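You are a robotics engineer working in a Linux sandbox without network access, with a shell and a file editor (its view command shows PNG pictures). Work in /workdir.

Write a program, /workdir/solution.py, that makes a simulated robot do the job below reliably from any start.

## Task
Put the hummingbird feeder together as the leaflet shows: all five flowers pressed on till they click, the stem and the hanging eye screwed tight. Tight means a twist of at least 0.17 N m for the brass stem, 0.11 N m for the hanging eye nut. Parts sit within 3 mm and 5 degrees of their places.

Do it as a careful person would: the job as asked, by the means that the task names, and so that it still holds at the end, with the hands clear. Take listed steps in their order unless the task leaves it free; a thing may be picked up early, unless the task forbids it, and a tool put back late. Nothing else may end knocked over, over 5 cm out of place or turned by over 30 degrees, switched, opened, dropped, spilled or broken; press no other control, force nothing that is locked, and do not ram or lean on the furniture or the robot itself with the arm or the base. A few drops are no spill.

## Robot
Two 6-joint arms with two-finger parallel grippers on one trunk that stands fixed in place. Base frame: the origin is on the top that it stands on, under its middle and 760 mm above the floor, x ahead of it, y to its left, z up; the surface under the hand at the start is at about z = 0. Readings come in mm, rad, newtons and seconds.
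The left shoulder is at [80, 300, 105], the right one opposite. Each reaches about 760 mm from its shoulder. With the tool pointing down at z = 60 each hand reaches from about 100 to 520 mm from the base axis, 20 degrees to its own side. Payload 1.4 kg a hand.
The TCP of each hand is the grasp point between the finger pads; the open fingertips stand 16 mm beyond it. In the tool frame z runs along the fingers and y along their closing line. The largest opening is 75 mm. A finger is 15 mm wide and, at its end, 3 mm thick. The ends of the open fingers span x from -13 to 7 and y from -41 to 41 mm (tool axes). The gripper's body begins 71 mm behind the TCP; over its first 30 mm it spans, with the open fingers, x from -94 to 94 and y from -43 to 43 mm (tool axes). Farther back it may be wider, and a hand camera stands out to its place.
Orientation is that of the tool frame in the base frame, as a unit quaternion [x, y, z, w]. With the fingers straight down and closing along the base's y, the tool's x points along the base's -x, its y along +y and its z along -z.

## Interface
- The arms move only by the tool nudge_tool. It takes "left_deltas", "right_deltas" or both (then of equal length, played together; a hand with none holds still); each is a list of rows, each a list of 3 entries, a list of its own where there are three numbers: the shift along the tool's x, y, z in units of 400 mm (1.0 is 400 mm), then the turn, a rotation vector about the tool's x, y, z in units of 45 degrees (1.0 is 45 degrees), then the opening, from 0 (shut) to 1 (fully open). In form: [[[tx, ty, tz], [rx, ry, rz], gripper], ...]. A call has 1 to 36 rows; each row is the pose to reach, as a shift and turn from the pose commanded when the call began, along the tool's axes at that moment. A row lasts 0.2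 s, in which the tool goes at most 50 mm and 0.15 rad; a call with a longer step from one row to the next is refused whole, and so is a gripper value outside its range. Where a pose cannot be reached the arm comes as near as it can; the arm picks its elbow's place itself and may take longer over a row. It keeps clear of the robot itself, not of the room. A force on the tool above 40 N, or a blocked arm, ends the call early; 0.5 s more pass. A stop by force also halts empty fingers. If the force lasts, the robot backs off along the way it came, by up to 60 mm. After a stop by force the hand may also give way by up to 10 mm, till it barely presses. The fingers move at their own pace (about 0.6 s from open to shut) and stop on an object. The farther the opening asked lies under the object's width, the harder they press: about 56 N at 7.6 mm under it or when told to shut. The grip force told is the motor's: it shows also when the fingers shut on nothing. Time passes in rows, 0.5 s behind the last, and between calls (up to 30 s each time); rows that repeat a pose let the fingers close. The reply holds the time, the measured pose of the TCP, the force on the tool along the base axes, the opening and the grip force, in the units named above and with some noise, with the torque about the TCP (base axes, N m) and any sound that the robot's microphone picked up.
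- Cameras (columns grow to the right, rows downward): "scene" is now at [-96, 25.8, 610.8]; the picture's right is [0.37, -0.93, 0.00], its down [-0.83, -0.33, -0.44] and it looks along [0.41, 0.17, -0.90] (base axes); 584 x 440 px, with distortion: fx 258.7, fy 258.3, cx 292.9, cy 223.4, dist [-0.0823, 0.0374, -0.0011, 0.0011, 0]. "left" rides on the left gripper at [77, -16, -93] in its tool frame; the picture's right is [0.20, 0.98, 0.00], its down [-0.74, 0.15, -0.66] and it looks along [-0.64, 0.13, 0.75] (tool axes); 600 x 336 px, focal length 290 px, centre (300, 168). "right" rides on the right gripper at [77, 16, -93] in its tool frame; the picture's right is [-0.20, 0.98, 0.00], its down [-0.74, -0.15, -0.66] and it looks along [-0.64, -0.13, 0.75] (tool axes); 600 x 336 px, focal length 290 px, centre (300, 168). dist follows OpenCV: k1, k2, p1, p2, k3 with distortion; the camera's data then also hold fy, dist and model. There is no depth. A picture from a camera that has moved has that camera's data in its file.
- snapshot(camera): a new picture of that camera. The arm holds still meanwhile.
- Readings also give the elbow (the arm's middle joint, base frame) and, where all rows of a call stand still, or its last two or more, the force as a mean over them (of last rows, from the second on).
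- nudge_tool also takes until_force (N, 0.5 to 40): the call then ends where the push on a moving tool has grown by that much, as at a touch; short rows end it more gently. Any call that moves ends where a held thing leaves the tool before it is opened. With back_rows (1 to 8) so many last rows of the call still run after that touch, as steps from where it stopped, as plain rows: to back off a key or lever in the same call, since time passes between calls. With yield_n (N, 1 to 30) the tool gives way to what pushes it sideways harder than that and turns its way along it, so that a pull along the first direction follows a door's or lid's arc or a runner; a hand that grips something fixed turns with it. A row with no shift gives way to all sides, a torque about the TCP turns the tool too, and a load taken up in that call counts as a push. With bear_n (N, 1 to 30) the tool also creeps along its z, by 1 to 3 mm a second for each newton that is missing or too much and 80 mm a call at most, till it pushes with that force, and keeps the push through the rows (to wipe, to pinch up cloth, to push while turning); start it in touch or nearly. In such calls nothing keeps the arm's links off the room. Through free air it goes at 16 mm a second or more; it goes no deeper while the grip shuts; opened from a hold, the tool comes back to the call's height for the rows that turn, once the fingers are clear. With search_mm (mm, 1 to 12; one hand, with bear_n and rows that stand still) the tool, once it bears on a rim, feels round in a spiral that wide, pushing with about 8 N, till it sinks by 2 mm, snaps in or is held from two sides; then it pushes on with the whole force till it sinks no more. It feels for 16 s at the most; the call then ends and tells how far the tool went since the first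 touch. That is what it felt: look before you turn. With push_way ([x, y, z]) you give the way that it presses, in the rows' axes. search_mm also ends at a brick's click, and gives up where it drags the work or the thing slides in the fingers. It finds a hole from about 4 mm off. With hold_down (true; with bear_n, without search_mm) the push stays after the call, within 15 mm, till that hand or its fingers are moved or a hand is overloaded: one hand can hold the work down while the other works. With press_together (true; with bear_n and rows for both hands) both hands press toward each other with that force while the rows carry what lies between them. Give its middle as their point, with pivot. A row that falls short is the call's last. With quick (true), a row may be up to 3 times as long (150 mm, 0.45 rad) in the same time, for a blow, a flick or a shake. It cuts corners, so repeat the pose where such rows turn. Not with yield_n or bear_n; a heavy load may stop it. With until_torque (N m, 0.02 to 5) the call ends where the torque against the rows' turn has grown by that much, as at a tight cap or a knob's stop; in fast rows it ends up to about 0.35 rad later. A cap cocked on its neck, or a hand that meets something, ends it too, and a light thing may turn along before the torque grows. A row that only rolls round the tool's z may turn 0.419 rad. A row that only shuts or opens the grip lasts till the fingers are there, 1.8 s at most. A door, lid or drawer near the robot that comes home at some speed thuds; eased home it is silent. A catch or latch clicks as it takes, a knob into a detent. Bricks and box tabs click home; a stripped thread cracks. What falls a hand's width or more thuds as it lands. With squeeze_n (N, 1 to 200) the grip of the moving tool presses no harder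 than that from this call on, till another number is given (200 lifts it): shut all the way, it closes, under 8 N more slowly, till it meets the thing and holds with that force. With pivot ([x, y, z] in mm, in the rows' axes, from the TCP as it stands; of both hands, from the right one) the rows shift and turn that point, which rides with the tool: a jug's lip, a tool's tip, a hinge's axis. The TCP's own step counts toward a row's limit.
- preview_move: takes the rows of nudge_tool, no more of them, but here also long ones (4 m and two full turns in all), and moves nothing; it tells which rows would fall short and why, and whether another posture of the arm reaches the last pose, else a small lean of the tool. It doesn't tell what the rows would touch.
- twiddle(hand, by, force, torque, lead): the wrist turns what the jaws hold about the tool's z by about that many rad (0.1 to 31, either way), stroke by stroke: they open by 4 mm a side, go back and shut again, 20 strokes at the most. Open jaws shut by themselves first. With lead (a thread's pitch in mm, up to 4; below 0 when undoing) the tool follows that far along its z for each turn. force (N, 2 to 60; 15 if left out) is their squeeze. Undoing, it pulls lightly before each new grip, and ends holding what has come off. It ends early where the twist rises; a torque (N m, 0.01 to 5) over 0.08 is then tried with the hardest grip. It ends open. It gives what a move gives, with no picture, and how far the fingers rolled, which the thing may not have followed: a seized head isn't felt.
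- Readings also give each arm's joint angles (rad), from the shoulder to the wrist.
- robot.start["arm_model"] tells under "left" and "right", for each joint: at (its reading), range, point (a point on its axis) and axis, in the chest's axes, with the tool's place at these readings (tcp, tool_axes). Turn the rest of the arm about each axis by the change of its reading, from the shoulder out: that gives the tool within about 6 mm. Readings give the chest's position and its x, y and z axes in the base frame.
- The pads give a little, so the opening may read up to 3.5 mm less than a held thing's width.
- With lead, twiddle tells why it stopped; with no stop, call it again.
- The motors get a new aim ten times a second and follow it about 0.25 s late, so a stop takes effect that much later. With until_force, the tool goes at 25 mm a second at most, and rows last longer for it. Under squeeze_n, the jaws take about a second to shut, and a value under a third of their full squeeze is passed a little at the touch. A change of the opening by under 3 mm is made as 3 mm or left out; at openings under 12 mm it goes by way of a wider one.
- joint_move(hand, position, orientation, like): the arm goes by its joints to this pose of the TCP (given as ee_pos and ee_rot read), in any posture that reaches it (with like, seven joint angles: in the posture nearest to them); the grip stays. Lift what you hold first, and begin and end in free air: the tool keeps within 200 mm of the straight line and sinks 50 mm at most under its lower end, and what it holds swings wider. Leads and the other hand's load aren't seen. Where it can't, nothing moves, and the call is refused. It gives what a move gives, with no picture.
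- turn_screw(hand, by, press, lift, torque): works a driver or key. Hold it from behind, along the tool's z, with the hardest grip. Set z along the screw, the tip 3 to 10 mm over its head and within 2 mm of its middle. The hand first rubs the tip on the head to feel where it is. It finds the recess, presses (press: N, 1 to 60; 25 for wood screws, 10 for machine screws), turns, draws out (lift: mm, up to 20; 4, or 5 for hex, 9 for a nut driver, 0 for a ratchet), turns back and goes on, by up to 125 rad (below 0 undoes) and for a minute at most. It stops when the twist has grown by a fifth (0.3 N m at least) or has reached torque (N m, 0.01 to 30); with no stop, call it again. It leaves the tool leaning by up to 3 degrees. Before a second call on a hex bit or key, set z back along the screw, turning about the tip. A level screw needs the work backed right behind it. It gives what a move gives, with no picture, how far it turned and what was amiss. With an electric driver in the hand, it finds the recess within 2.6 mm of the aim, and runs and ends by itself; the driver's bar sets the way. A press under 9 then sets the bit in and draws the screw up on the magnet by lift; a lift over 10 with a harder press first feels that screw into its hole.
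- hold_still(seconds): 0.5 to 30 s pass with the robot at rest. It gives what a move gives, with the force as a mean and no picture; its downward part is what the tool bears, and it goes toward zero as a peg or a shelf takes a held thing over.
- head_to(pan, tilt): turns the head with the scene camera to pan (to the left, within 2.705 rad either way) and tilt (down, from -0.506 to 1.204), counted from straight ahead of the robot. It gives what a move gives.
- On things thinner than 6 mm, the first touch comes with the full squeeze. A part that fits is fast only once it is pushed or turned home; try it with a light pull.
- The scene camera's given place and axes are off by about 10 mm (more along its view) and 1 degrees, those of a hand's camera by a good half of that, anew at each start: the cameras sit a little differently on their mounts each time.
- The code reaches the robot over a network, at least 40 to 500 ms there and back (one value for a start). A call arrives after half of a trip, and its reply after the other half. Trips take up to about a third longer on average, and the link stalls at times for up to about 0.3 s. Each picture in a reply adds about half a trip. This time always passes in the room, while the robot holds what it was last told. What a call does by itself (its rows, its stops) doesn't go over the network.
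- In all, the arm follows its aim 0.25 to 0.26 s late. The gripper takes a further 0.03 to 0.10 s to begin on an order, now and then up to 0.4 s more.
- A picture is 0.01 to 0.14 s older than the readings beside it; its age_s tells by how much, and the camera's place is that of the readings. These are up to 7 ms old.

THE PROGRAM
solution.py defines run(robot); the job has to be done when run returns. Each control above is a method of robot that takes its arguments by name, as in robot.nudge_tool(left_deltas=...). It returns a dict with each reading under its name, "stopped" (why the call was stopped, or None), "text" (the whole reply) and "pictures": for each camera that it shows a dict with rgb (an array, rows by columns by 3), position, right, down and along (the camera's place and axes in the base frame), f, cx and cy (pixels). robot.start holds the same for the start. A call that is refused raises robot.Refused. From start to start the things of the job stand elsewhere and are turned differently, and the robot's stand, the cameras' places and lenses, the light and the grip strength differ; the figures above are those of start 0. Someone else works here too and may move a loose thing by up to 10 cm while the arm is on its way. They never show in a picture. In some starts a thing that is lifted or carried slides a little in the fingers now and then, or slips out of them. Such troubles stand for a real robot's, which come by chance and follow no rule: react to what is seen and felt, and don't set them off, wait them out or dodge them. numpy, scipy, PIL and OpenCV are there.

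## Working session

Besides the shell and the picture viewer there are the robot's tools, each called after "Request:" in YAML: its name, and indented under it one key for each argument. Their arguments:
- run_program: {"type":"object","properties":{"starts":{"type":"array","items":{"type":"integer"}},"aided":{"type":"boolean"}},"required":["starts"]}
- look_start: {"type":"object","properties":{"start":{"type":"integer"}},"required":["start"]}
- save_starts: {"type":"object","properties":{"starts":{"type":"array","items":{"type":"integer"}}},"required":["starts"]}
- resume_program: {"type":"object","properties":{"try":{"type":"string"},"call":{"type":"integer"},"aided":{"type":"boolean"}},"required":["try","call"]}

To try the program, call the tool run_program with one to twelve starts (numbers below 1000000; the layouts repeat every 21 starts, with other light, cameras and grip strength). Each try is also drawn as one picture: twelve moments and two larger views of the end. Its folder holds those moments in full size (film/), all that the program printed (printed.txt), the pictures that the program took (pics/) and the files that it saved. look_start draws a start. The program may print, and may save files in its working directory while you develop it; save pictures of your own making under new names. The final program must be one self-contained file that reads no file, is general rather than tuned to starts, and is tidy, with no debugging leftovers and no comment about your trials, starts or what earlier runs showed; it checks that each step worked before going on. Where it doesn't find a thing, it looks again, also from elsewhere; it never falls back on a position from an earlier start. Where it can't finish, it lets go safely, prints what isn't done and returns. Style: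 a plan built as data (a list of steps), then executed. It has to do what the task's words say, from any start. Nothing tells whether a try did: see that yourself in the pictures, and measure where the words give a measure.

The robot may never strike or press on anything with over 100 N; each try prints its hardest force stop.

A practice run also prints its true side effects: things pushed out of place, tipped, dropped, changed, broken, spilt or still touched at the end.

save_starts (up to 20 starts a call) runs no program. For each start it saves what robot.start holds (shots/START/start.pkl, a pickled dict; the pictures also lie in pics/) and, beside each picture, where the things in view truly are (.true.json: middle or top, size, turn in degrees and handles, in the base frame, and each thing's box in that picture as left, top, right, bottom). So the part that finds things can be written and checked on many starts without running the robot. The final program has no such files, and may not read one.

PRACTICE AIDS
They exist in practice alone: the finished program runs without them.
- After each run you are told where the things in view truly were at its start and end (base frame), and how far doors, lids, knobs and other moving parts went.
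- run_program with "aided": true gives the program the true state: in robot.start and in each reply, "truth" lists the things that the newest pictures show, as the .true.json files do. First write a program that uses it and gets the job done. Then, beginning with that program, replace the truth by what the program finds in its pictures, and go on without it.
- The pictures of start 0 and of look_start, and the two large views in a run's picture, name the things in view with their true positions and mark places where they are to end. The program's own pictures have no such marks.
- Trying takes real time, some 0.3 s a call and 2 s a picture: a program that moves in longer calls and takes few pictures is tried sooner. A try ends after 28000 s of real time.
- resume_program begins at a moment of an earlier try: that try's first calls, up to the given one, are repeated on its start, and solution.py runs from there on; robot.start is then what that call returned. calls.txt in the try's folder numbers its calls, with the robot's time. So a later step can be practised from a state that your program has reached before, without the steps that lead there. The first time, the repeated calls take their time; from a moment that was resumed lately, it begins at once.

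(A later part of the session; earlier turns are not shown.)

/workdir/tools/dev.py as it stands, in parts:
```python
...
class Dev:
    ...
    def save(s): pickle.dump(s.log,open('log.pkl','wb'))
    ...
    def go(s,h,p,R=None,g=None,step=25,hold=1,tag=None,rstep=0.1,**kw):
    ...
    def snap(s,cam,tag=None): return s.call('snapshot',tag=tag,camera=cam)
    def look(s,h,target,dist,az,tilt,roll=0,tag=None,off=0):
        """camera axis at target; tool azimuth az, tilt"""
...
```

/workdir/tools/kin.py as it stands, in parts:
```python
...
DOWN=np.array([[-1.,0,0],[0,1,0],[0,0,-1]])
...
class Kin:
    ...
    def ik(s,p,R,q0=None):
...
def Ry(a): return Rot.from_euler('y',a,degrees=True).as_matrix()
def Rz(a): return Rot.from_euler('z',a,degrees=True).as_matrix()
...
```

View /workdir/view/a.png

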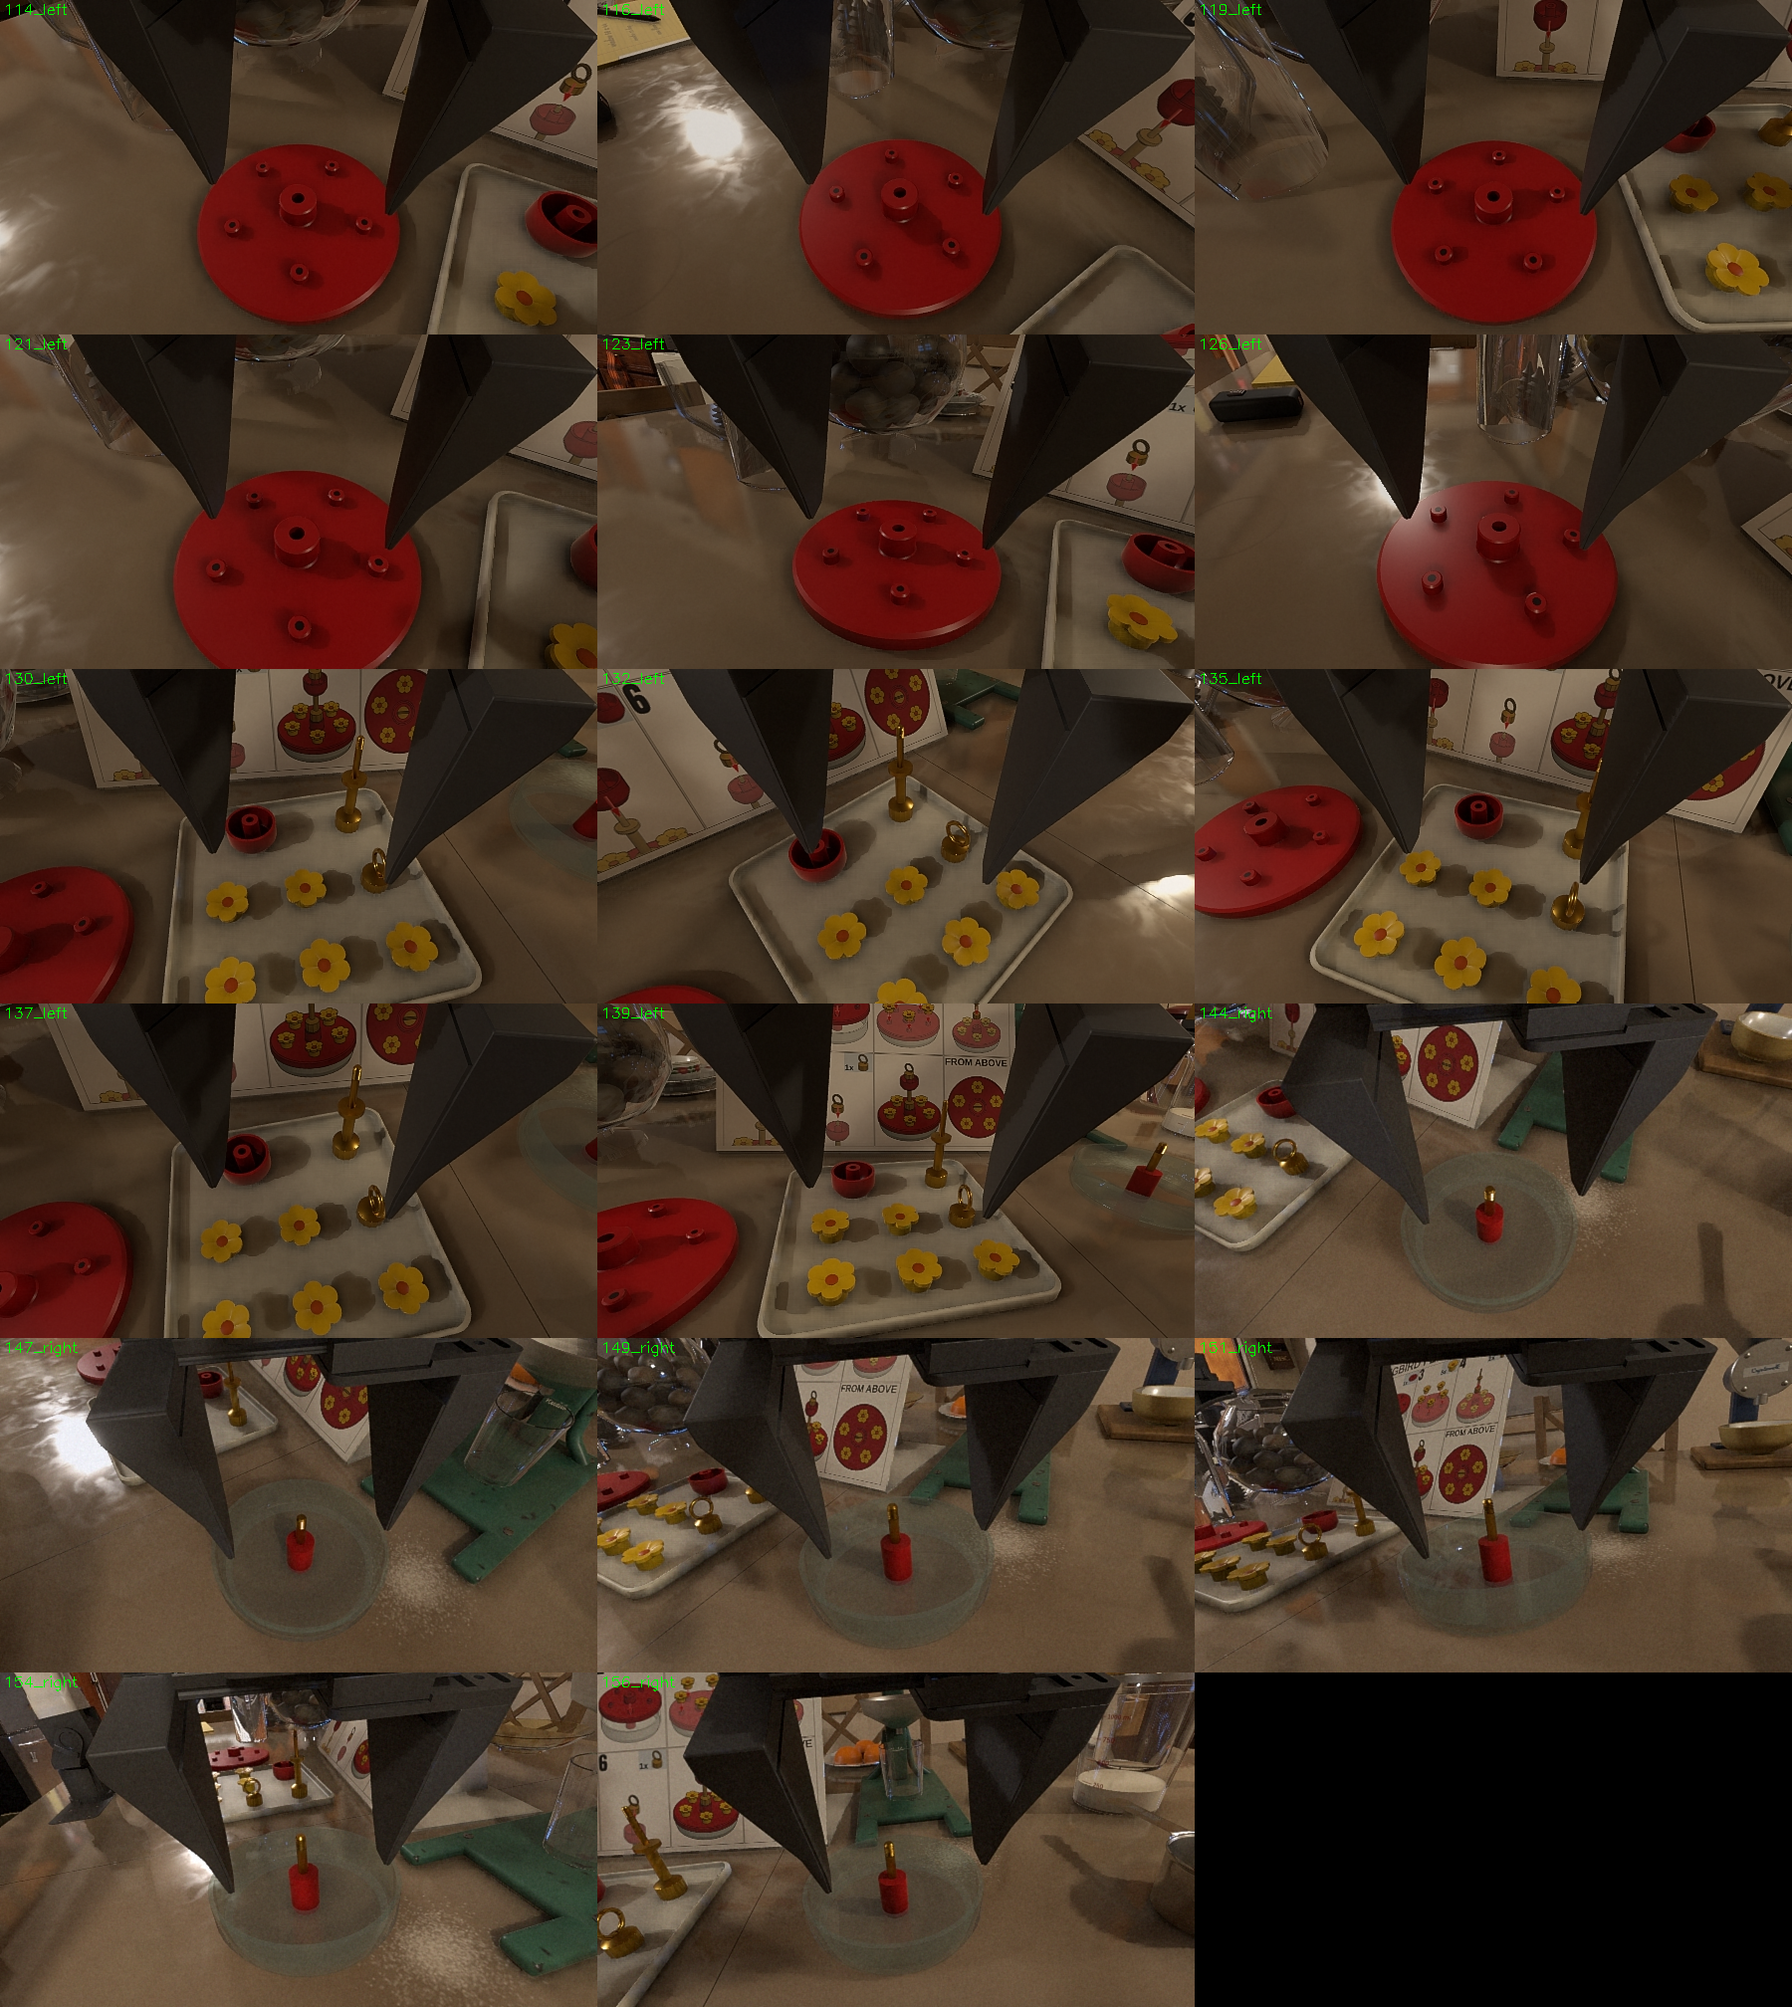

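```bash
cd /workdir; cat > solution.py <<'E'
import sys; sys.path.insert(0,'/workdir/tools')
from dev import *
def run(robot):
    d=Dev(robot)
    try: main(d)
    finally: d.save()
def main(d):
    L='left'; R='right'
    d.go(L,[300,290,130],DOWN)
    for g in (1,0.8,0.6,0.4,0.2,0.0):
        d.go(L,[300,290,130],g=g,hold=3); d.snap(L,'fingers')
    d.go(L,[300,290,130],g=1,hold=3)
    for g in (1,0.6,0.3,0.0):
        d.go(R,[330,-290,130],DOWN,g=g,hold=3); d.snap(R,'fingers')
    d.go(R,[330,-290,130],g=1,hold=3)
    cover=[321,417,15]
    d.look(L,cover,150,20,0,tag='cover',off=0.1)
    d.look(L,cover,170,20,25,tag='cover',off=0.2)
    d.look(L,[290,400,15],150,20,25,tag='cover',off=0.3)
    d.go(L,[300,300,140],DOWN)
    d.look(L,[400,237,18],160,-10,10,tag='cup',off=0.2)
    d.look(L,[400,237,18],180,-10,25,tag='cup',off=0.25)
    d.go(L,[300,280,140],DOWN)
    d.look(L,[268,201,13],140,-20,0,tag='flower',off=0.1)
    d.look(L,[268,201,13],150,-20,25,tag='flower',off=0.3)
    d.go(L,[300,280,140],DOWN)
    d.go(L,[300,400,140],DOWN)
    d.go(R,[300,-150,160],Rz(50)@Ry(-20)@DOWN)
    d.look(R,[344,-86,45],160,50,25,tag='basin',off=0.3)
    d.go(R,[330,-50,170],Rz(60)@Ry(-30)@DOWN)
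    d.look(R,[400,142,55],175,55,35,tag='stem',off=0.2)
    d.look(R,[330,140,24],160,62,25,tag='nut',off=0.3)
    d.look(R,[268,140,13],160,65,25,tag='flower',off=0.3)
E
```

```text
(no output)
```

Request:
run_program:
  starts: [7]
  aided: true

```text
start 7: the program ran to its end; ended at 54 s after 51 calls; force stops 0; side effects: none; picture: runs/006_start7/film.png
truly, at the start (base frame, mm): feeder basin middle [344.0, -86.0, 35.0], turned -89.0 degrees; feeder cover middle [321.0, 417.0, 15.0], turned -97.0 degrees; ant moat cup middle [400.0, 237.0, 18.0], turned -90.0 degrees; yellow flower port middle [268.0, 262.0, 13.0], turned 0.0 degrees; yellow flower port middle [268.0, 201.0, 13.0], turned 0.0 degrees; yellow flower port middle [268.0, 140.0, 13.0], turned 0.0 degrees; yellow flower port middle [328.0, 262.0, 13.0], turned 0.0 degrees; yellow flower port middle [328.0, 201.0, 13.0], turned 0.0 degrees; brass stem middle [400.0, 142.0, 53.0], turned 0.0 degrees; hanging eye nut middle [330.0, 140.0, 24.0], turned 0.0 degrees; cup of rice middle [340.0, -330.0, 26.0], turned 0.0 degrees; tray of feeder parts middle [340.0, 202.0, 8.0], turned -90.0 degrees; cream jug middle [500.0, -420.0, 73.0], turned -160.0 degrees; hummingbird feeder leaflet middle [589.0, 190.0, 133.0], turned -97.0 degrees; walnut middle [298.0, -459.0, 23.0], turned -150.0 degrees; walnut middle [334.0, -480.0, 23.0], turned 90.0 degrees
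truly, at the end (base frame, mm): feeder basin middle [344.0, -86.0, 35.0], turned -89.0 degrees; feeder cover middle [321.0, 417.0, 15.0], turned -97.0 degrees; ant moat cup middle [400.0, 237.0, 18.0], turned -90.0 degrees; yellow flower port middle [268.0, 262.0, 13.0], turned 0.0 degrees; yellow flower port middle [268.0, 201.0, 13.0], turned 0.0 degrees; yellow flower port middle [268.0, 140.0, 13.0], turned 0.0 degrees; yellow flower port middle [328.0, 262.0, 13.0], turned 0.0 degrees; yellow flower port middle [328.0, 201.0, 13.0], turned 0.0 degrees; brass stem middle [400.0, 142.0, 53.0], turned 0.0 degrees; hanging eye nut middle [330.0, 140.0, 24.0], turned 0.0 degrees; tray of feeder parts middle [340.0, 202.0, 8.0], turned -90.0 degrees; glass water bottle middle [385.0, 615.0, 153.0], turned 20.0 degrees; wire bail middle [385.0, 615.0, 299.0], turned to 0.0 degrees (shut 0.0, open 115.0); bottle stopper middle [385.0, 615.0, 305.0], turned 20.0 degrees; glass globe vase middle [555.0, 575.0, 122.0], turned 0.0 degrees; hummingbird feeder leaflet middle [589.0, 190.0, 133.0], turned -97.0 degrees
truly, parts that move: wire bail turns from 0 (shut) to 115 (open) degrees: 0 at the start, 0 to 0 on the way, 0 at the end
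```

```bash
cd /workdir; cat > tools/logs.py <<'E'
import pickle,glob,numpy as np,cv2
np.set_printoptions(suppress=True,linewidth=200)
def load(n):
    f=glob.glob(f'/workdir/runs/{n:03d}_*/log.pkl')[0]; return pickle.load(open(f,'rb'))
def snaps(L):
    out=[];last=L[0]['r']
    for e in L:
        if 'left_ee_pos' in e['r']: last=e['r']
        if e['name']=='snapshot':
            h=e['kw']['camera']; out.append(dict(h=h,tag=e['tag'],pic=e['r']['pictures'][h],truth=e['r'].get('truth'),r=last))
    return out
def bright(im,g=0.65,k=1.15): return np.clip(255*k*(im/255.)**g,0,255).astype(np.uint8)
def grid(ims,cols):
    h=max(i.shape[0] for i in ims); w=max(i.shape[1] for i in ims)
    ims=[cv2.copyMakeBorder(i,0,h-i.shape[0],0,w-i.shape[1],0) for i in ims]
    while len(ims)%cols: ims.append(np.zeros_like(ims[0]))
    return np.vstack([np.hstack(ims[i:i+cols]) for i in range(0,len(ims),cols)])
def save(f,im): cv2.imwrite('/workdir/view/'+f,im[:,:,::-1])
E
cat > /tmp/a.py <<'E'
import sys; sys.path.insert(0,'/workdir/tools')
from logs import *
S=snaps(load(6))
print([(i,s['tag'],s['r'][s['h']+'_opening']) for i,s in enumerate(S)])
ims=[]
for i in (10,12,13,14,15,16,17,18,19,20):
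    im=bright(S[i]['pic']['rgb'][::-1,::-1])
    y0=136 if S[i]['tag']!='stem' else 100
    ims.append(cv2.resize(im[y0:y0+200,200:400],None,fx=2.4,fy=2.4,interpolation=cv2.INTER_CUBIC))
save('a.png',grid(ims,4))
save('b.png',grid([bright(S[i]['pic']['rgb'][::-1,::-1]) for i in (0,3,5,6,8,9)],3))
E
python3 /tmp/a.py
```

```text
[(0, 'fingers', 74.9), (1, 'fingers', 60.0), (2, 'fingers', 44.8), (3, 'fingers', 30.0), (4, 'fingers', 14.8), (5, 'fingers', 0.0), (6, 'fingers', 74.9), (7, 'fingers', 44.8), (8, 'fingers', 23.2), (9, 'fingers', 0.0), (10, 'cover', 74.9), (11, 'cover', 74.9), (12, 'cover', 74.9), (13, 'cup', 74.9), (14, 'cup', 74.9), (15, 'flower', 74.9), (16, 'flower', 74.9), (17, 'basin', 74.9), (18, 'stem', 74.9), (19, 'nut', 74.9), (20, 'flower', 74.9)]
```

View /workdir/view/a.png

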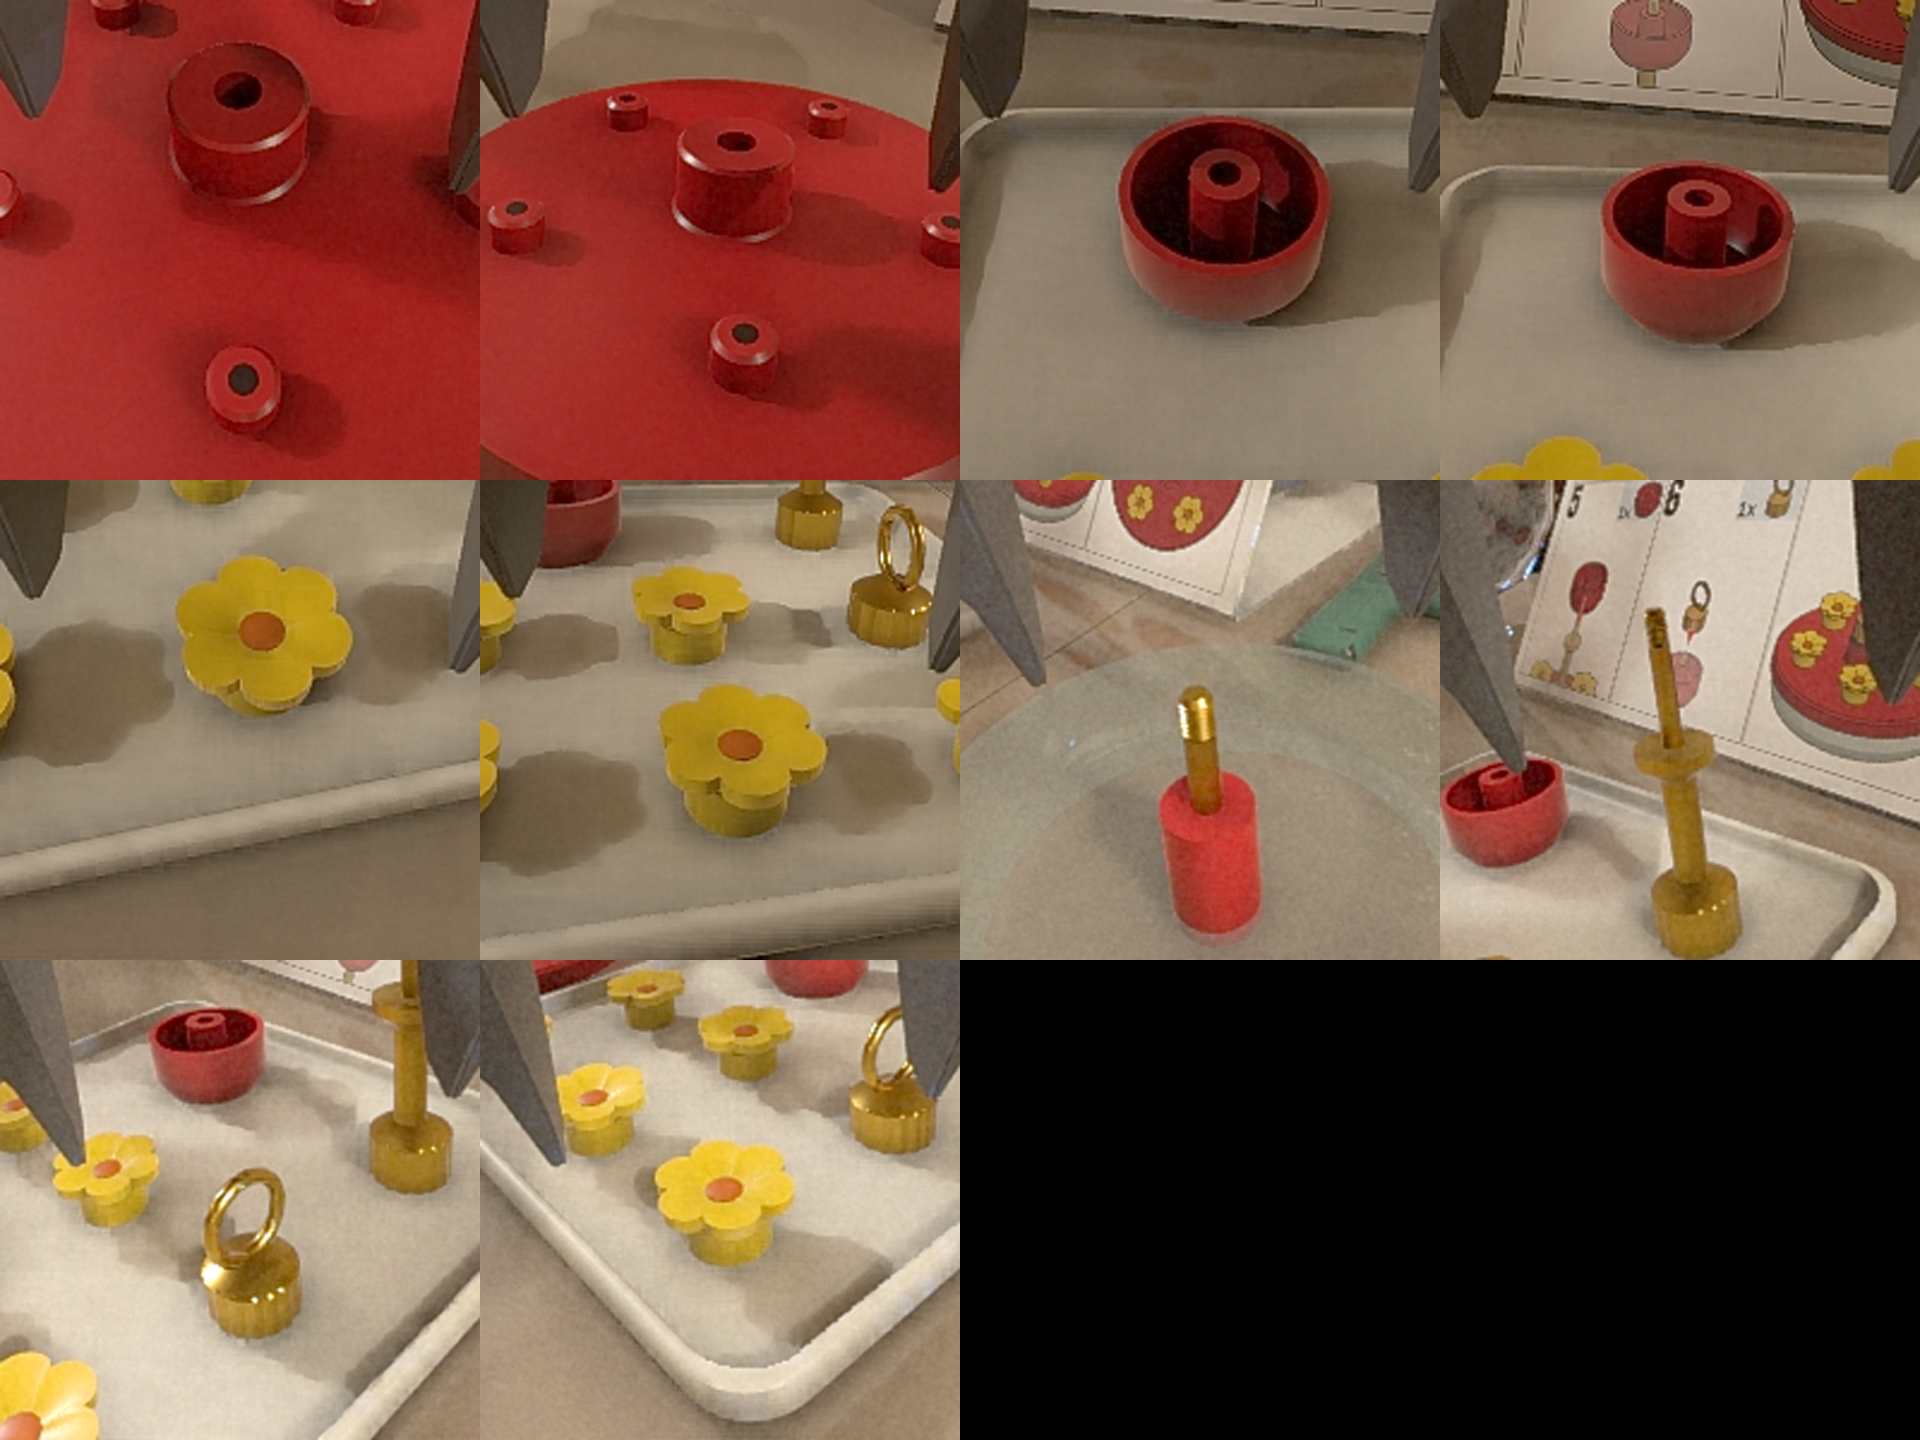

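View /workdir/view/b.png

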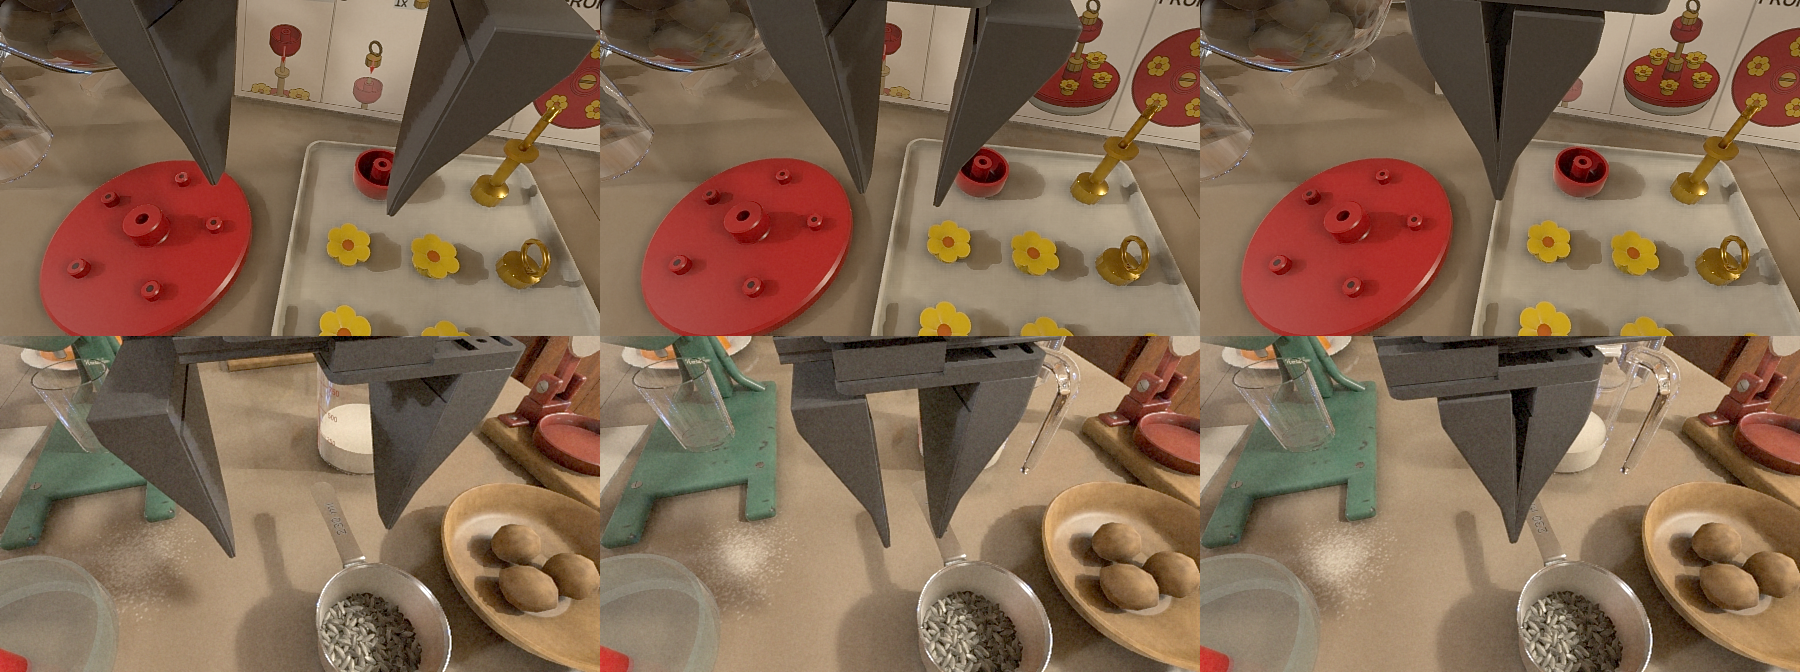

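```bash
cd /workdir; cat > tools/feat.py <<'E'
import numpy as np, cv2
from scipy import ndimage as ndi
def lin(rgb): return (rgb.astype(np.float32)/255)**2.2
def flower_centres(rgb):
    f=cv2.GaussianBlur(rgb.astype(np.float32),(0,0),0.6); R,G,B=f[...,0]+1,f[...,1],f[...,2]
    g=G/R; b=B/R
    yellow=(g>0.62)&(g<1.0)&(b<0.42)&(R>50)
    orange=(g>0.25)&(g<0.6)&(b<0.42)&(R>40)
    lab,n=ndi.label(orange); out=[]
    for i,sl in enumerate(ndi.find_objects(lab)):
        y0,y1,x0,x1=sl[0].start-4,sl[0].stop+4,sl[1].start-4,sl[1].stop+4
        if y0<0 or x0<0 or y1>rgb.shape[0] or x1>rgb.shape[1]: continue
        m=lab[y0:y1,x0:x1]==i+1
        if m.sum()<12: continue
        d=ndi.distance_transform_edt(~m); ring=(d>1.5)&(d<=3)
        if yellow[y0:y1,x0:x1][ring].mean()<0.8: continue
        gg=g[y0:y1,x0:x1]; hi=np.median(gg[ring]); lo=np.percentile(gg[m],25)
        w=np.clip((hi-gg)/(hi-lo),0,1)*(d<=2); w=np.clip((w-0.15)/0.7,0,1)
        yy,xx=np.mgrid[y0:y1,x0:x1]
        out.append(((xx*w).sum()/w.sum(),(yy*w).sum()/w.sum(),w.sum()))
    return np.array(out).reshape(-1,3)
def cover_dots(rgb):
    f=cv2.GaussianBlur(rgb.astype(np.float32),(0,0),0.5); R,G,B=f[...,0]+1,f[...,1],f[...,2]
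    red=(G/R<0.6)&(B/R<0.6)&(R>25)&(np.abs(G-B)<0.15*R)
    red=ndi.binary_fill_holes(red); red=ndi.binary_erosion(red,iterations=2)
    c=R-(G+B)/2; bg=cv2.medianBlur(np.clip(c,0,255).astype(np.uint8),21).astype(np.float32)+1
    lab,n=ndi.label((c<0.45*bg)&red); out=[]
    for i,sl in enumerate(ndi.find_objects(lab)):
        y0,y1,x0,x1=sl[0].start-4,sl[0].stop+4,sl[1].start-4,sl[1].stop+4
        if y0<0 or x0<0 or y1>rgb.shape[0] or x1>rgb.shape[1]: continue
        m=lab[y0:y1,x0:x1]==i+1
        if not 4<=m.sum()<400: continue
        d=ndi.distance_transform_edt(~m); ring=(d>1)&(d<=2.3)
        cc=c[y0:y1,x0:x1]; hi=np.median(cc[ring]); lo=np.percentile(cc[m],20)
        w=np.clip((hi-cc)/(hi-lo),0,1)*(d<=1.5); w=np.clip((w-0.2)/0.6,0,1)
        yy,xx=np.mgrid[y0:y1,x0:x1]
        out.append(((xx*w).sum()/w.sum(),(yy*w).sum()/w.sum(),w.sum()))
    return np.array(out).reshape(-1,3)
def campose(pic): return np.array(pic['position'],float), np.array([pic['right'],pic['down'],pic['along']],float).T
def proj(c,R,X,f=290.2):
    Y=(np.asarray(X,float)-c)@R
    return np.stack([300+f*Y[...,0]/Y[...,2],168+f*Y[...,1]/Y[...,2]],-1)
E
cat > /tmp/a.py <<'E'
import sys; sys.path.insert(0,'/workdir/tools')
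from logs import *; from feat import *
S=snaps(load(5))+snaps(load(6))
FL=np.array([[268,262,19],[268,201,19],[268,140,19],[328,262,19],[328,201,19.]])
ims=[]
for i in (0,2,5,7,8,10,17,27,32):
    s=S[i]; im=bright(s['pic']['rgb']).copy(); c,R=campose(s['pic'])
    for u in flower_centres(s['pic']['rgb']): cv2.circle(im,(int(u[0]),int(u[1])),7,(0,0,255),1)
    for u in cover_dots(s['pic']['rgb']): cv2.circle(im,(int(u[0]),int(u[1])),7,(0,255,255),1)
    a=np.radians(-97+72*np.arange(5)); SP=np.c_[321+52*np.cos(a),417+52*np.sin(a),np.full(5,20)]
    for u in proj(c,R,np.r_[FL,SP,[[321,417,30]]]): cv2.drawMarker(im,(int(u[0]),int(u[1])),(0,255,0),0,7)
    ims.append(im[::-1,::-1])
save('a.png',grid(ims,3))
E
python3 /tmp/a.py
```

```text
(no output)
```

View /workdir/view/a.png

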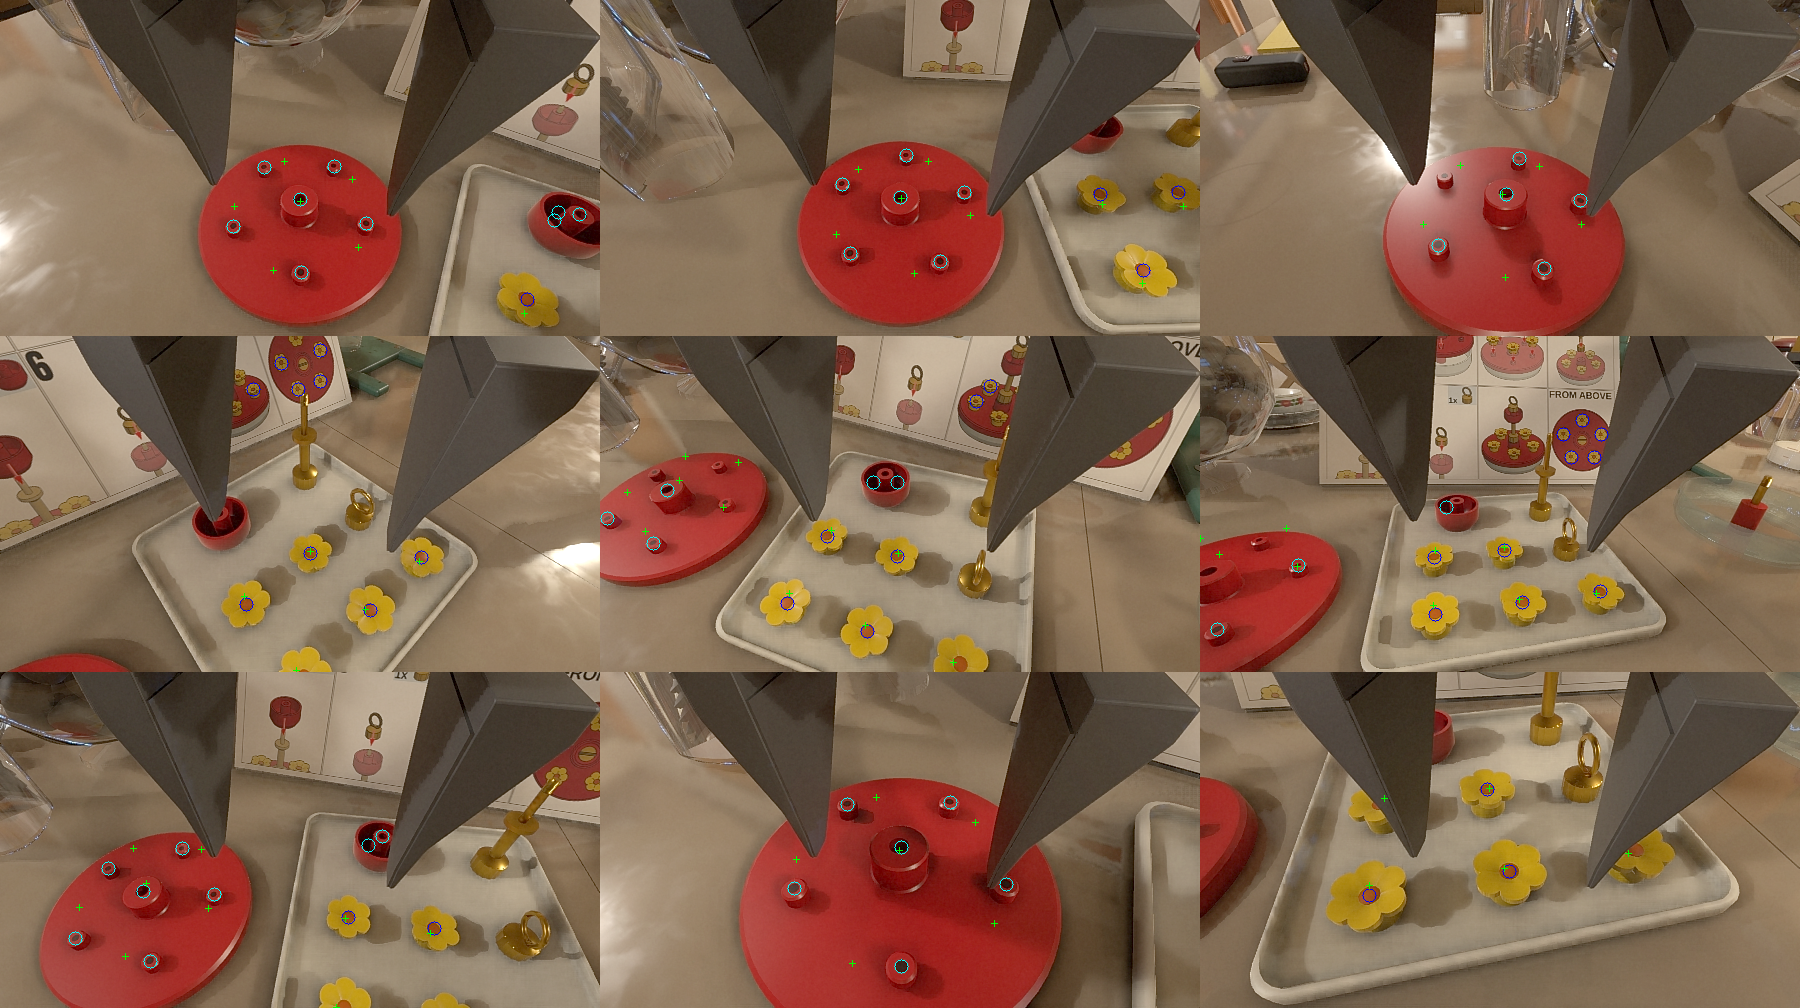

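```bash
cd /workdir; cat > solution.py <<'E'
import sys; sys.path.insert(0,'/workdir/tools')
from dev import *
def run(robot):
    d=Dev(robot)
    try: main(d)
    finally: d.save()
def main(d):
    L='left'; rng=np.random.default_rng(1)
    T={}
    for c in ('truth',):
        for t in d.r['truth']: T[t['name']]=t['centre']
    x0=T['tray of feeder parts'][0]
    d.go(L,[300,290,140],DOWN)
    n=0
    while n<36:
        az=rng.uniform(-100,100); tilt=rng.uniform(-5,25)
        tg=np.array([x0-45,300,15])+rng.uniform(-1,1,3)*[25,60,0]
        R=Rz(az)@Ry(-tilt)@DOWN
        c=np.array([77,-16,-93.]); a=np.array([-0.64,0.13,0.75])-0.2*np.array([-0.74,0.15,-0.66]); a/=np.linalg.norm(a)
        p=tg-R@(c+rng.uniform(230,300)*a)
        if p[2]<125 or p[1]>400 or p[0]>x0+20: continue
        q,e,m=d.kin[L].ik(p,R)
        if e>0.1 or m<0.03: continue
        d.go(L,p,R,step=40,rstep=0.14); d.snap(L,'cal'); n+=1
        if n%6==0:
            d.go(L,p+[0,12,8],R); d.go(L,p,R); d.snap(L,'cal')
            d.go(L,p-[0,12,8],R); d.go(L,p,R); d.snap(L,'cal')
E
```

```text
(no output)
```

Request:
run_program:
  starts: [7,12]
  aided: true

```text
start 7: the program ran to its end; ended at 125 s after 109 calls; force stops 0; side effects: none; picture: runs/007_start7/film.png
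truly, at the start (base frame, mm): feeder basin middle [344.0, -86.0, 35.0], turned -89.0 degrees; feeder cover middle [321.0, 417.0, 15.0], turned -97.0 degrees; ant moat cup middle [400.0, 237.0, 18.0], turned -90.0 degrees; yellow flower port middle [268.0, 262.0, 13.0], turned 0.0 degrees; yellow flower port middle [268.0, 201.0, 13.0], turned 0.0 degrees; yellow flower port middle [268.0, 140.0, 13.0], turned 0.0 degrees; yellow flower port middle [328.0, 262.0, 13.0], turned 0.0 degrees; yellow flower port middle [328.0, 201.0, 13.0], turned 0.0 degrees; brass stem middle [400.0, 142.0, 53.0], turned 0.0 degrees; hanging eye nut middle [330.0, 140.0, 24.0], turned 0.0 degrees; cup of rice middle [340.0, -330.0, 26.0], turned 0.0 degrees; tray of feeder parts middle [340.0, 202.0, 8.0], turned -90.0 degrees; cream jug middle [500.0, -420.0, 73.0], turned -160.0 degrees; hummingbird feeder leaflet middle [589.0, 190.0, 133.0], turned -97.0 degrees; walnut middle [298.0, -459.0, 23.0], turned -150.0 degrees; walnut middle [334.0, -480.0, 23.0], turned 90.0 degrees
truly, at the end (base frame, mm): feeder basin middle [344.0, -86.0, 35.0], turned -89.0 degrees; feeder cover middle [321.0, 417.0, 15.0], turned -97.0 degrees; ant moat cup middle [400.0, 237.0, 18.0], turned -90.0 degrees; yellow flower port middle [268.0, 262.0, 13.0], turned 0.0 degrees; yellow flower port middle [268.0, 201.0, 13.0], turned 0.0 degrees; yellow flower port middle [268.0, 140.0, 13.0], turned 0.0 degrees; yellow flower port middle [328.0, 262.0, 13.0], turned 0.0 degrees; yellow flower port middle [328.0, 201.0, 13.0], turned 0.0 degrees; brass stem middle [400.0, 142.0, 53.0], turned 0.0 degrees; hanging eye nut middle [330.0, 140.0, 24.0], turned 0.0 degrees; cup of rice middle [340.0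, -330.0, 26.0], turned 0.0 degrees; cream jug middle [500.0, -420.0, 73.0], turned -160.0 degrees; tray of feeder parts middle [340.0, 202.0, 8.0], turned -90.0 degrees; walnut middle [298.0, -459.0, 23.0], turned -150.0 degrees; walnut middle [334.0, -480.0, 23.0], turned 90.0 degrees; nut bowl middle [310.0, -480.0, 21.0], turned 0.0 degrees

start 12: the program ran to its end; ended at 146 s after 109 calls; force stops 0; side effects: none; picture: runs/007_start12/film.png
truly, at the start (base frame, mm): feeder basin middle [308.0, -121.0, 35.0], turned -72.0 degrees; feeder cover middle [309.0, 429.0, 15.0], turned -101.0 degrees; ant moat cup middle [400.0, 237.0, 18.0], turned -90.0 degrees; yellow flower port middle [268.0, 262.0, 13.0], turned 0.0 degrees; yellow flower port middle [268.0, 201.0, 13.0], turned 0.0 degrees; yellow flower port middle [268.0, 140.0, 13.0], turned 0.0 degrees; yellow flower port middle [328.0, 262.0, 13.0], turned 0.0 degrees; yellow flower port middle [328.0, 201.0, 13.0], turned 0.0 degrees; brass stem middle [400.0, 142.0, 53.0], turned 0.0 degrees; hanging eye nut middle [330.0, 140.0, 24.0], turned 0.0 degrees; cup of rice middle [340.0, -330.0, 26.0], turned 0.0 degrees; tray of feeder parts middle [340.0, 202.0, 8.0], turned -90.0 degrees; cream jug middle [500.0, -420.0, 73.0], turned -160.0 degrees; hummingbird feeder leaflet middle [596.0, 213.0, 133.0], turned -86.0 degrees; walnut middle [334.0, -480.0, 23.0], turned 90.0 degrees; nut bowl middle [310.0, -480.0, 21.0], turned 0.0 degrees
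truly, at the end (base frame, mm): feeder basin middle [308.0, -121.0, 35.0], turned -72.0 degrees; feeder cover middle [309.0, 429.0, 15.0], turned -101.0 degrees; ant moat cup middle [400.0, 237.0, 18.0], turned -90.0 degrees; yellow flower port middle [268.0, 262.0, 13.0], turned 0.0 degrees; yellow flower port middle [268.0, 201.0, 13.0], turned 0.0 degrees; yellow flower port middle [268.0, 140.0, 13.0], turned 0.0 degrees; yellow flower port middle [328.0, 262.0, 13.0], turned 0.0 degrees; yellow flower port middle [328.0, 201.0, 13.0], turned 0.0 degrees; brass stem middle [400.0, 142.0, 53.0], turned 0.0 degrees; hanging eye nut middle [330.0, 140.0, 24.0], turned 0.0 degrees; cup of rice middle [340.0, -330.0, 26.0], turned 0.0 degrees; cream jug middle [500.0, -420.0, 73.0], turned -160.0 degrees; tray of feeder parts middle [340.0, 202.0, 8.0], turned -90.0 degrees; walnut middle [334.0, -480.0, 23.0], turned 90.0 degrees; nut bowl middle [310.0, -480.0, 21.0], turned 0.0 degrees; juice glass middle [592.0, -120.0, 54.0], turned -90.0 degrees
```

```bash
cd /workdir; cat >> tools/logs.py <<'E'
def load(n,start=None):
    f=glob.glob(f'/workdir/runs/{n:03d}_start{"*" if start is None else start}*/log.pkl')[0]; return pickle.load(open(f,'rb'))
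E
cat > tools/ba1.py <<'E'
import sys; sys.path.insert(0,'/workdir/tools')
from logs import *; from feat import *; from kin import *
import json
from scipy.sparse import lil_matrix
def world(th):
    cx,cy,yaw,rho,zs,zf=th[:6]
    a=np.radians(yaw+90+72*np.arange(5))
    FL=np.c_[np.array([[268,262],[268,201],[268,140],[328,262],[328,201.]])+th[6:16].reshape(5,2),np.full(5,zf)]
    return np.r_[FL,np.c_[cx+rho*np.cos(a),cy+rho*np.sin(a),np.full(5,zs)],[[cx,cy,30]]]
def collect(S,th):
    V=[]
    for s in S:
        if s['h']!='left': continue
        c,R=campose(s['pic']); X=world(th); fc=flower_centres(s['pic']['rgb']); cd=cover_dots(s['pic']['rgb'])
        idx=[];uv=[]
        for tol in (22,):
            P=proj(c,R,X)
            for j in range(11):
                D=fc if j<5 else cd
                if len(D)==0: continue
                d=np.linalg.norm(D[:,:2]-P[j],axis=1)
                if d.min()<tol: idx.append(j); uv.append(D[d.argmin(),:2])
        if len(idx)>=6: V.append(dict(s=s,c=c,R=R,idx=np.array(idx),uv=np.array(uv)))
    return V
def pj(c,R,X,I):
    Y=(X-c)@R; x=Y[:,:2]/Y[:,2:]; r2=(x**2).sum(1)[:,None]
    return I[1:3]+I[0]*x*(1+I[3]*r2)
if __name__=='__main__':
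  for run,st,th in ((7,7,[321,417,-97]),(7,12,[309,429,-101])):
    th=np.r_[th,52,20,19,np.zeros(10)]
    L=load(run,st); S=snaps(L)
    if st==7: S+=snaps(load(5))+snaps(load(6))
    V=collect(S,th); n=len(V)
    def res(x):
        t=x[:16]; I=x[16:20]; X=world(t); out=[(t[:2]-th[:2])/0.3*0.2,t[6:16]/0.3*0.2]
        for k,v in enumerate(V):
            p=x[20+6*k:26+6*k]
            out.append((pj(v['c']+p[:3],Rot.from_rotvec(p[3:]/100).as_matrix()@v['R'],X[v['idx']],I)-v['uv']).ravel())
        return np.concatenate(out)
    x0=np.r_[th,290.2,300,168,0,np.zeros(6*n)]
    sp=lil_matrix((len(res(x0)),len(x0))); sp[:,:20]=1; o=12
    for k,v in enumerate(V): m=2*len(v['idx']); sp[o:o+m,20+6*k:26+6*k]=1; o+=m
    r=least_squares(res,x0,loss='soft_l1',f_scale=0.3,x_scale='jac',max_nfev=40)
    e=r.fun[12:]; print(st,n,'rms med',np.median(np.abs(e)),np.percentile(np.abs(e),90)); print(r.x[:20].round(3))
    o=12
    for k,v in enumerate(V):
        m=2*len(v['idx']); v['e']=r.fun[o:o+m].reshape(-1,2); o+=m
        p=r.x[20+6*k:26+6*k]; v['p']=p
    pickle.dump((r.x[:20],V,L[0]['r']),open(f'/tmp/ba{st}.pkl','wb'))
    for v in V[:14]:
        print(len(v['idx']),np.array(v['s']['r']['left_joint angles'])[IDX].round(2),v['p'][:3].round(1),np.degrees(v['p'][3:]/100).round(2),np.abs(v['e']).max().round(2))
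E
time python3 tools/ba1.py
```

```text
7 35 rms med 0.03985140267964482 0.1630719869474093
[321.031 416.843 -96.594  50.918  20.484  18.461   0.009   0.143   0.005  -0.017   0.001  -0.235  -0.016   0.198  -0.006   0.057 288.467 299.134 167.272  -0.001]
6 [ 0.43 -0.08  1.8   1.41  1.7   1.57] [-7.8  0.7 -7.5] [ 1.02 -1.16 -3.18] 9.55
7 [-0.13 -0.08  1.8   1.44  1.61 -1.2 ] [ 7.7 -2.  -2.5] [ 0.98  0.19 -3.11] 0.1
7 [-0.02 -0.06  1.82  1.44  1.63 -0.81] [ 6.2  1.2 -3.2] [ 0.76  0.08 -2.94] 0.06
6 [ 0.05 -0.22  1.89  1.45  1.56 -1.31] [ 7.9 -5.1 -0.7] [ 1.46 -0.17 -3.12] 0.09
8 [-0.06 -0.48  2.14  1.31  1.5  -0.46] [ 5.1  3.1 -3. ] [ 1.34 -0.14 -2.98] 0.19
7 [-0.25 -0.65  2.22  1.32  1.37 -0.7 ] [ 6.3  2.8 -2.1] [ 1.7  -0.09 -2.84] 0.22
7 [-0.02 -0.19  1.87  1.45  1.53 -1.31] [ 7.  -3.6 -1.6] [ 1.28 -0.21 -2.78] 0.09
9 [-0.18 -0.26  1.99  1.4   1.48 -1.51] [ 7.7 -4.2 -1.1] [ 1.5  -0.13 -3.19] 0.3
10 [-0.01 -0.06  1.9   1.34  1.59 -0.75] [ 6.1  1.4 -2.8] [ 0.82  0.16 -2.94] 0.21
6 [ 0.13 -0.58  2.08  1.43  1.7   0.58] [-0.8  0.2 -4. ] [ 1.87 -0.16 -2.14] 15.21
7 [-0.23 -0.36  2.04  1.35  1.41 -1.  ] [ 6.7  0.2 -2.1] [ 1.53 -0.14 -3.01] 0.07
6 [-0.16 -0.21  1.89  1.42  1.59  0.26] [-1.1  5.1 -4.6] [ 0.57  0.01 -3.08] 0.16
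9 [ 0.27 -0.01  1.84  1.38  1.58 -0.19] [ 4.7  2.9 -3.9] [ 0.56 -0.19 -2.89] 0.21
8 [ 0.26 -0.01  1.82  1.37  1.58 -0.2 ] [ 4.8  3.1 -3.9] [ 0.59 -0.25 -2.93] 0.1
12 3 rms med 0.12169058255921783 0.9937757175922499
[ 304.34   429.001 -110.377   39.083   54.875    8.994    1.269   -0.228    0.013    0.154   -1.296   -0.087    1.334    0.102   -0.142    0.057  280.375  312.198  176.787   -0.052]
6 [-0.08 -0.48  2.14  1.31  1.49 -0.48] [ -7.4  10.5 -11.5] [ 4.55 -7.7  -4.3 ] 2.56
6 [-0.18 -0.25  2.    1.39  1.47 -1.51] [20.2 -5.9  5.3] [ 2.69 -3.08 -6.53] 0.21
6 [-0.32 -0.22  1.88  1.46  1.43 -1.49] [34.6  2.7  1.1] [ 2.14 -1.69 -8.16] 2.14
real	0m11.996s
user	0m14.132s
sys	0m0.541s
```

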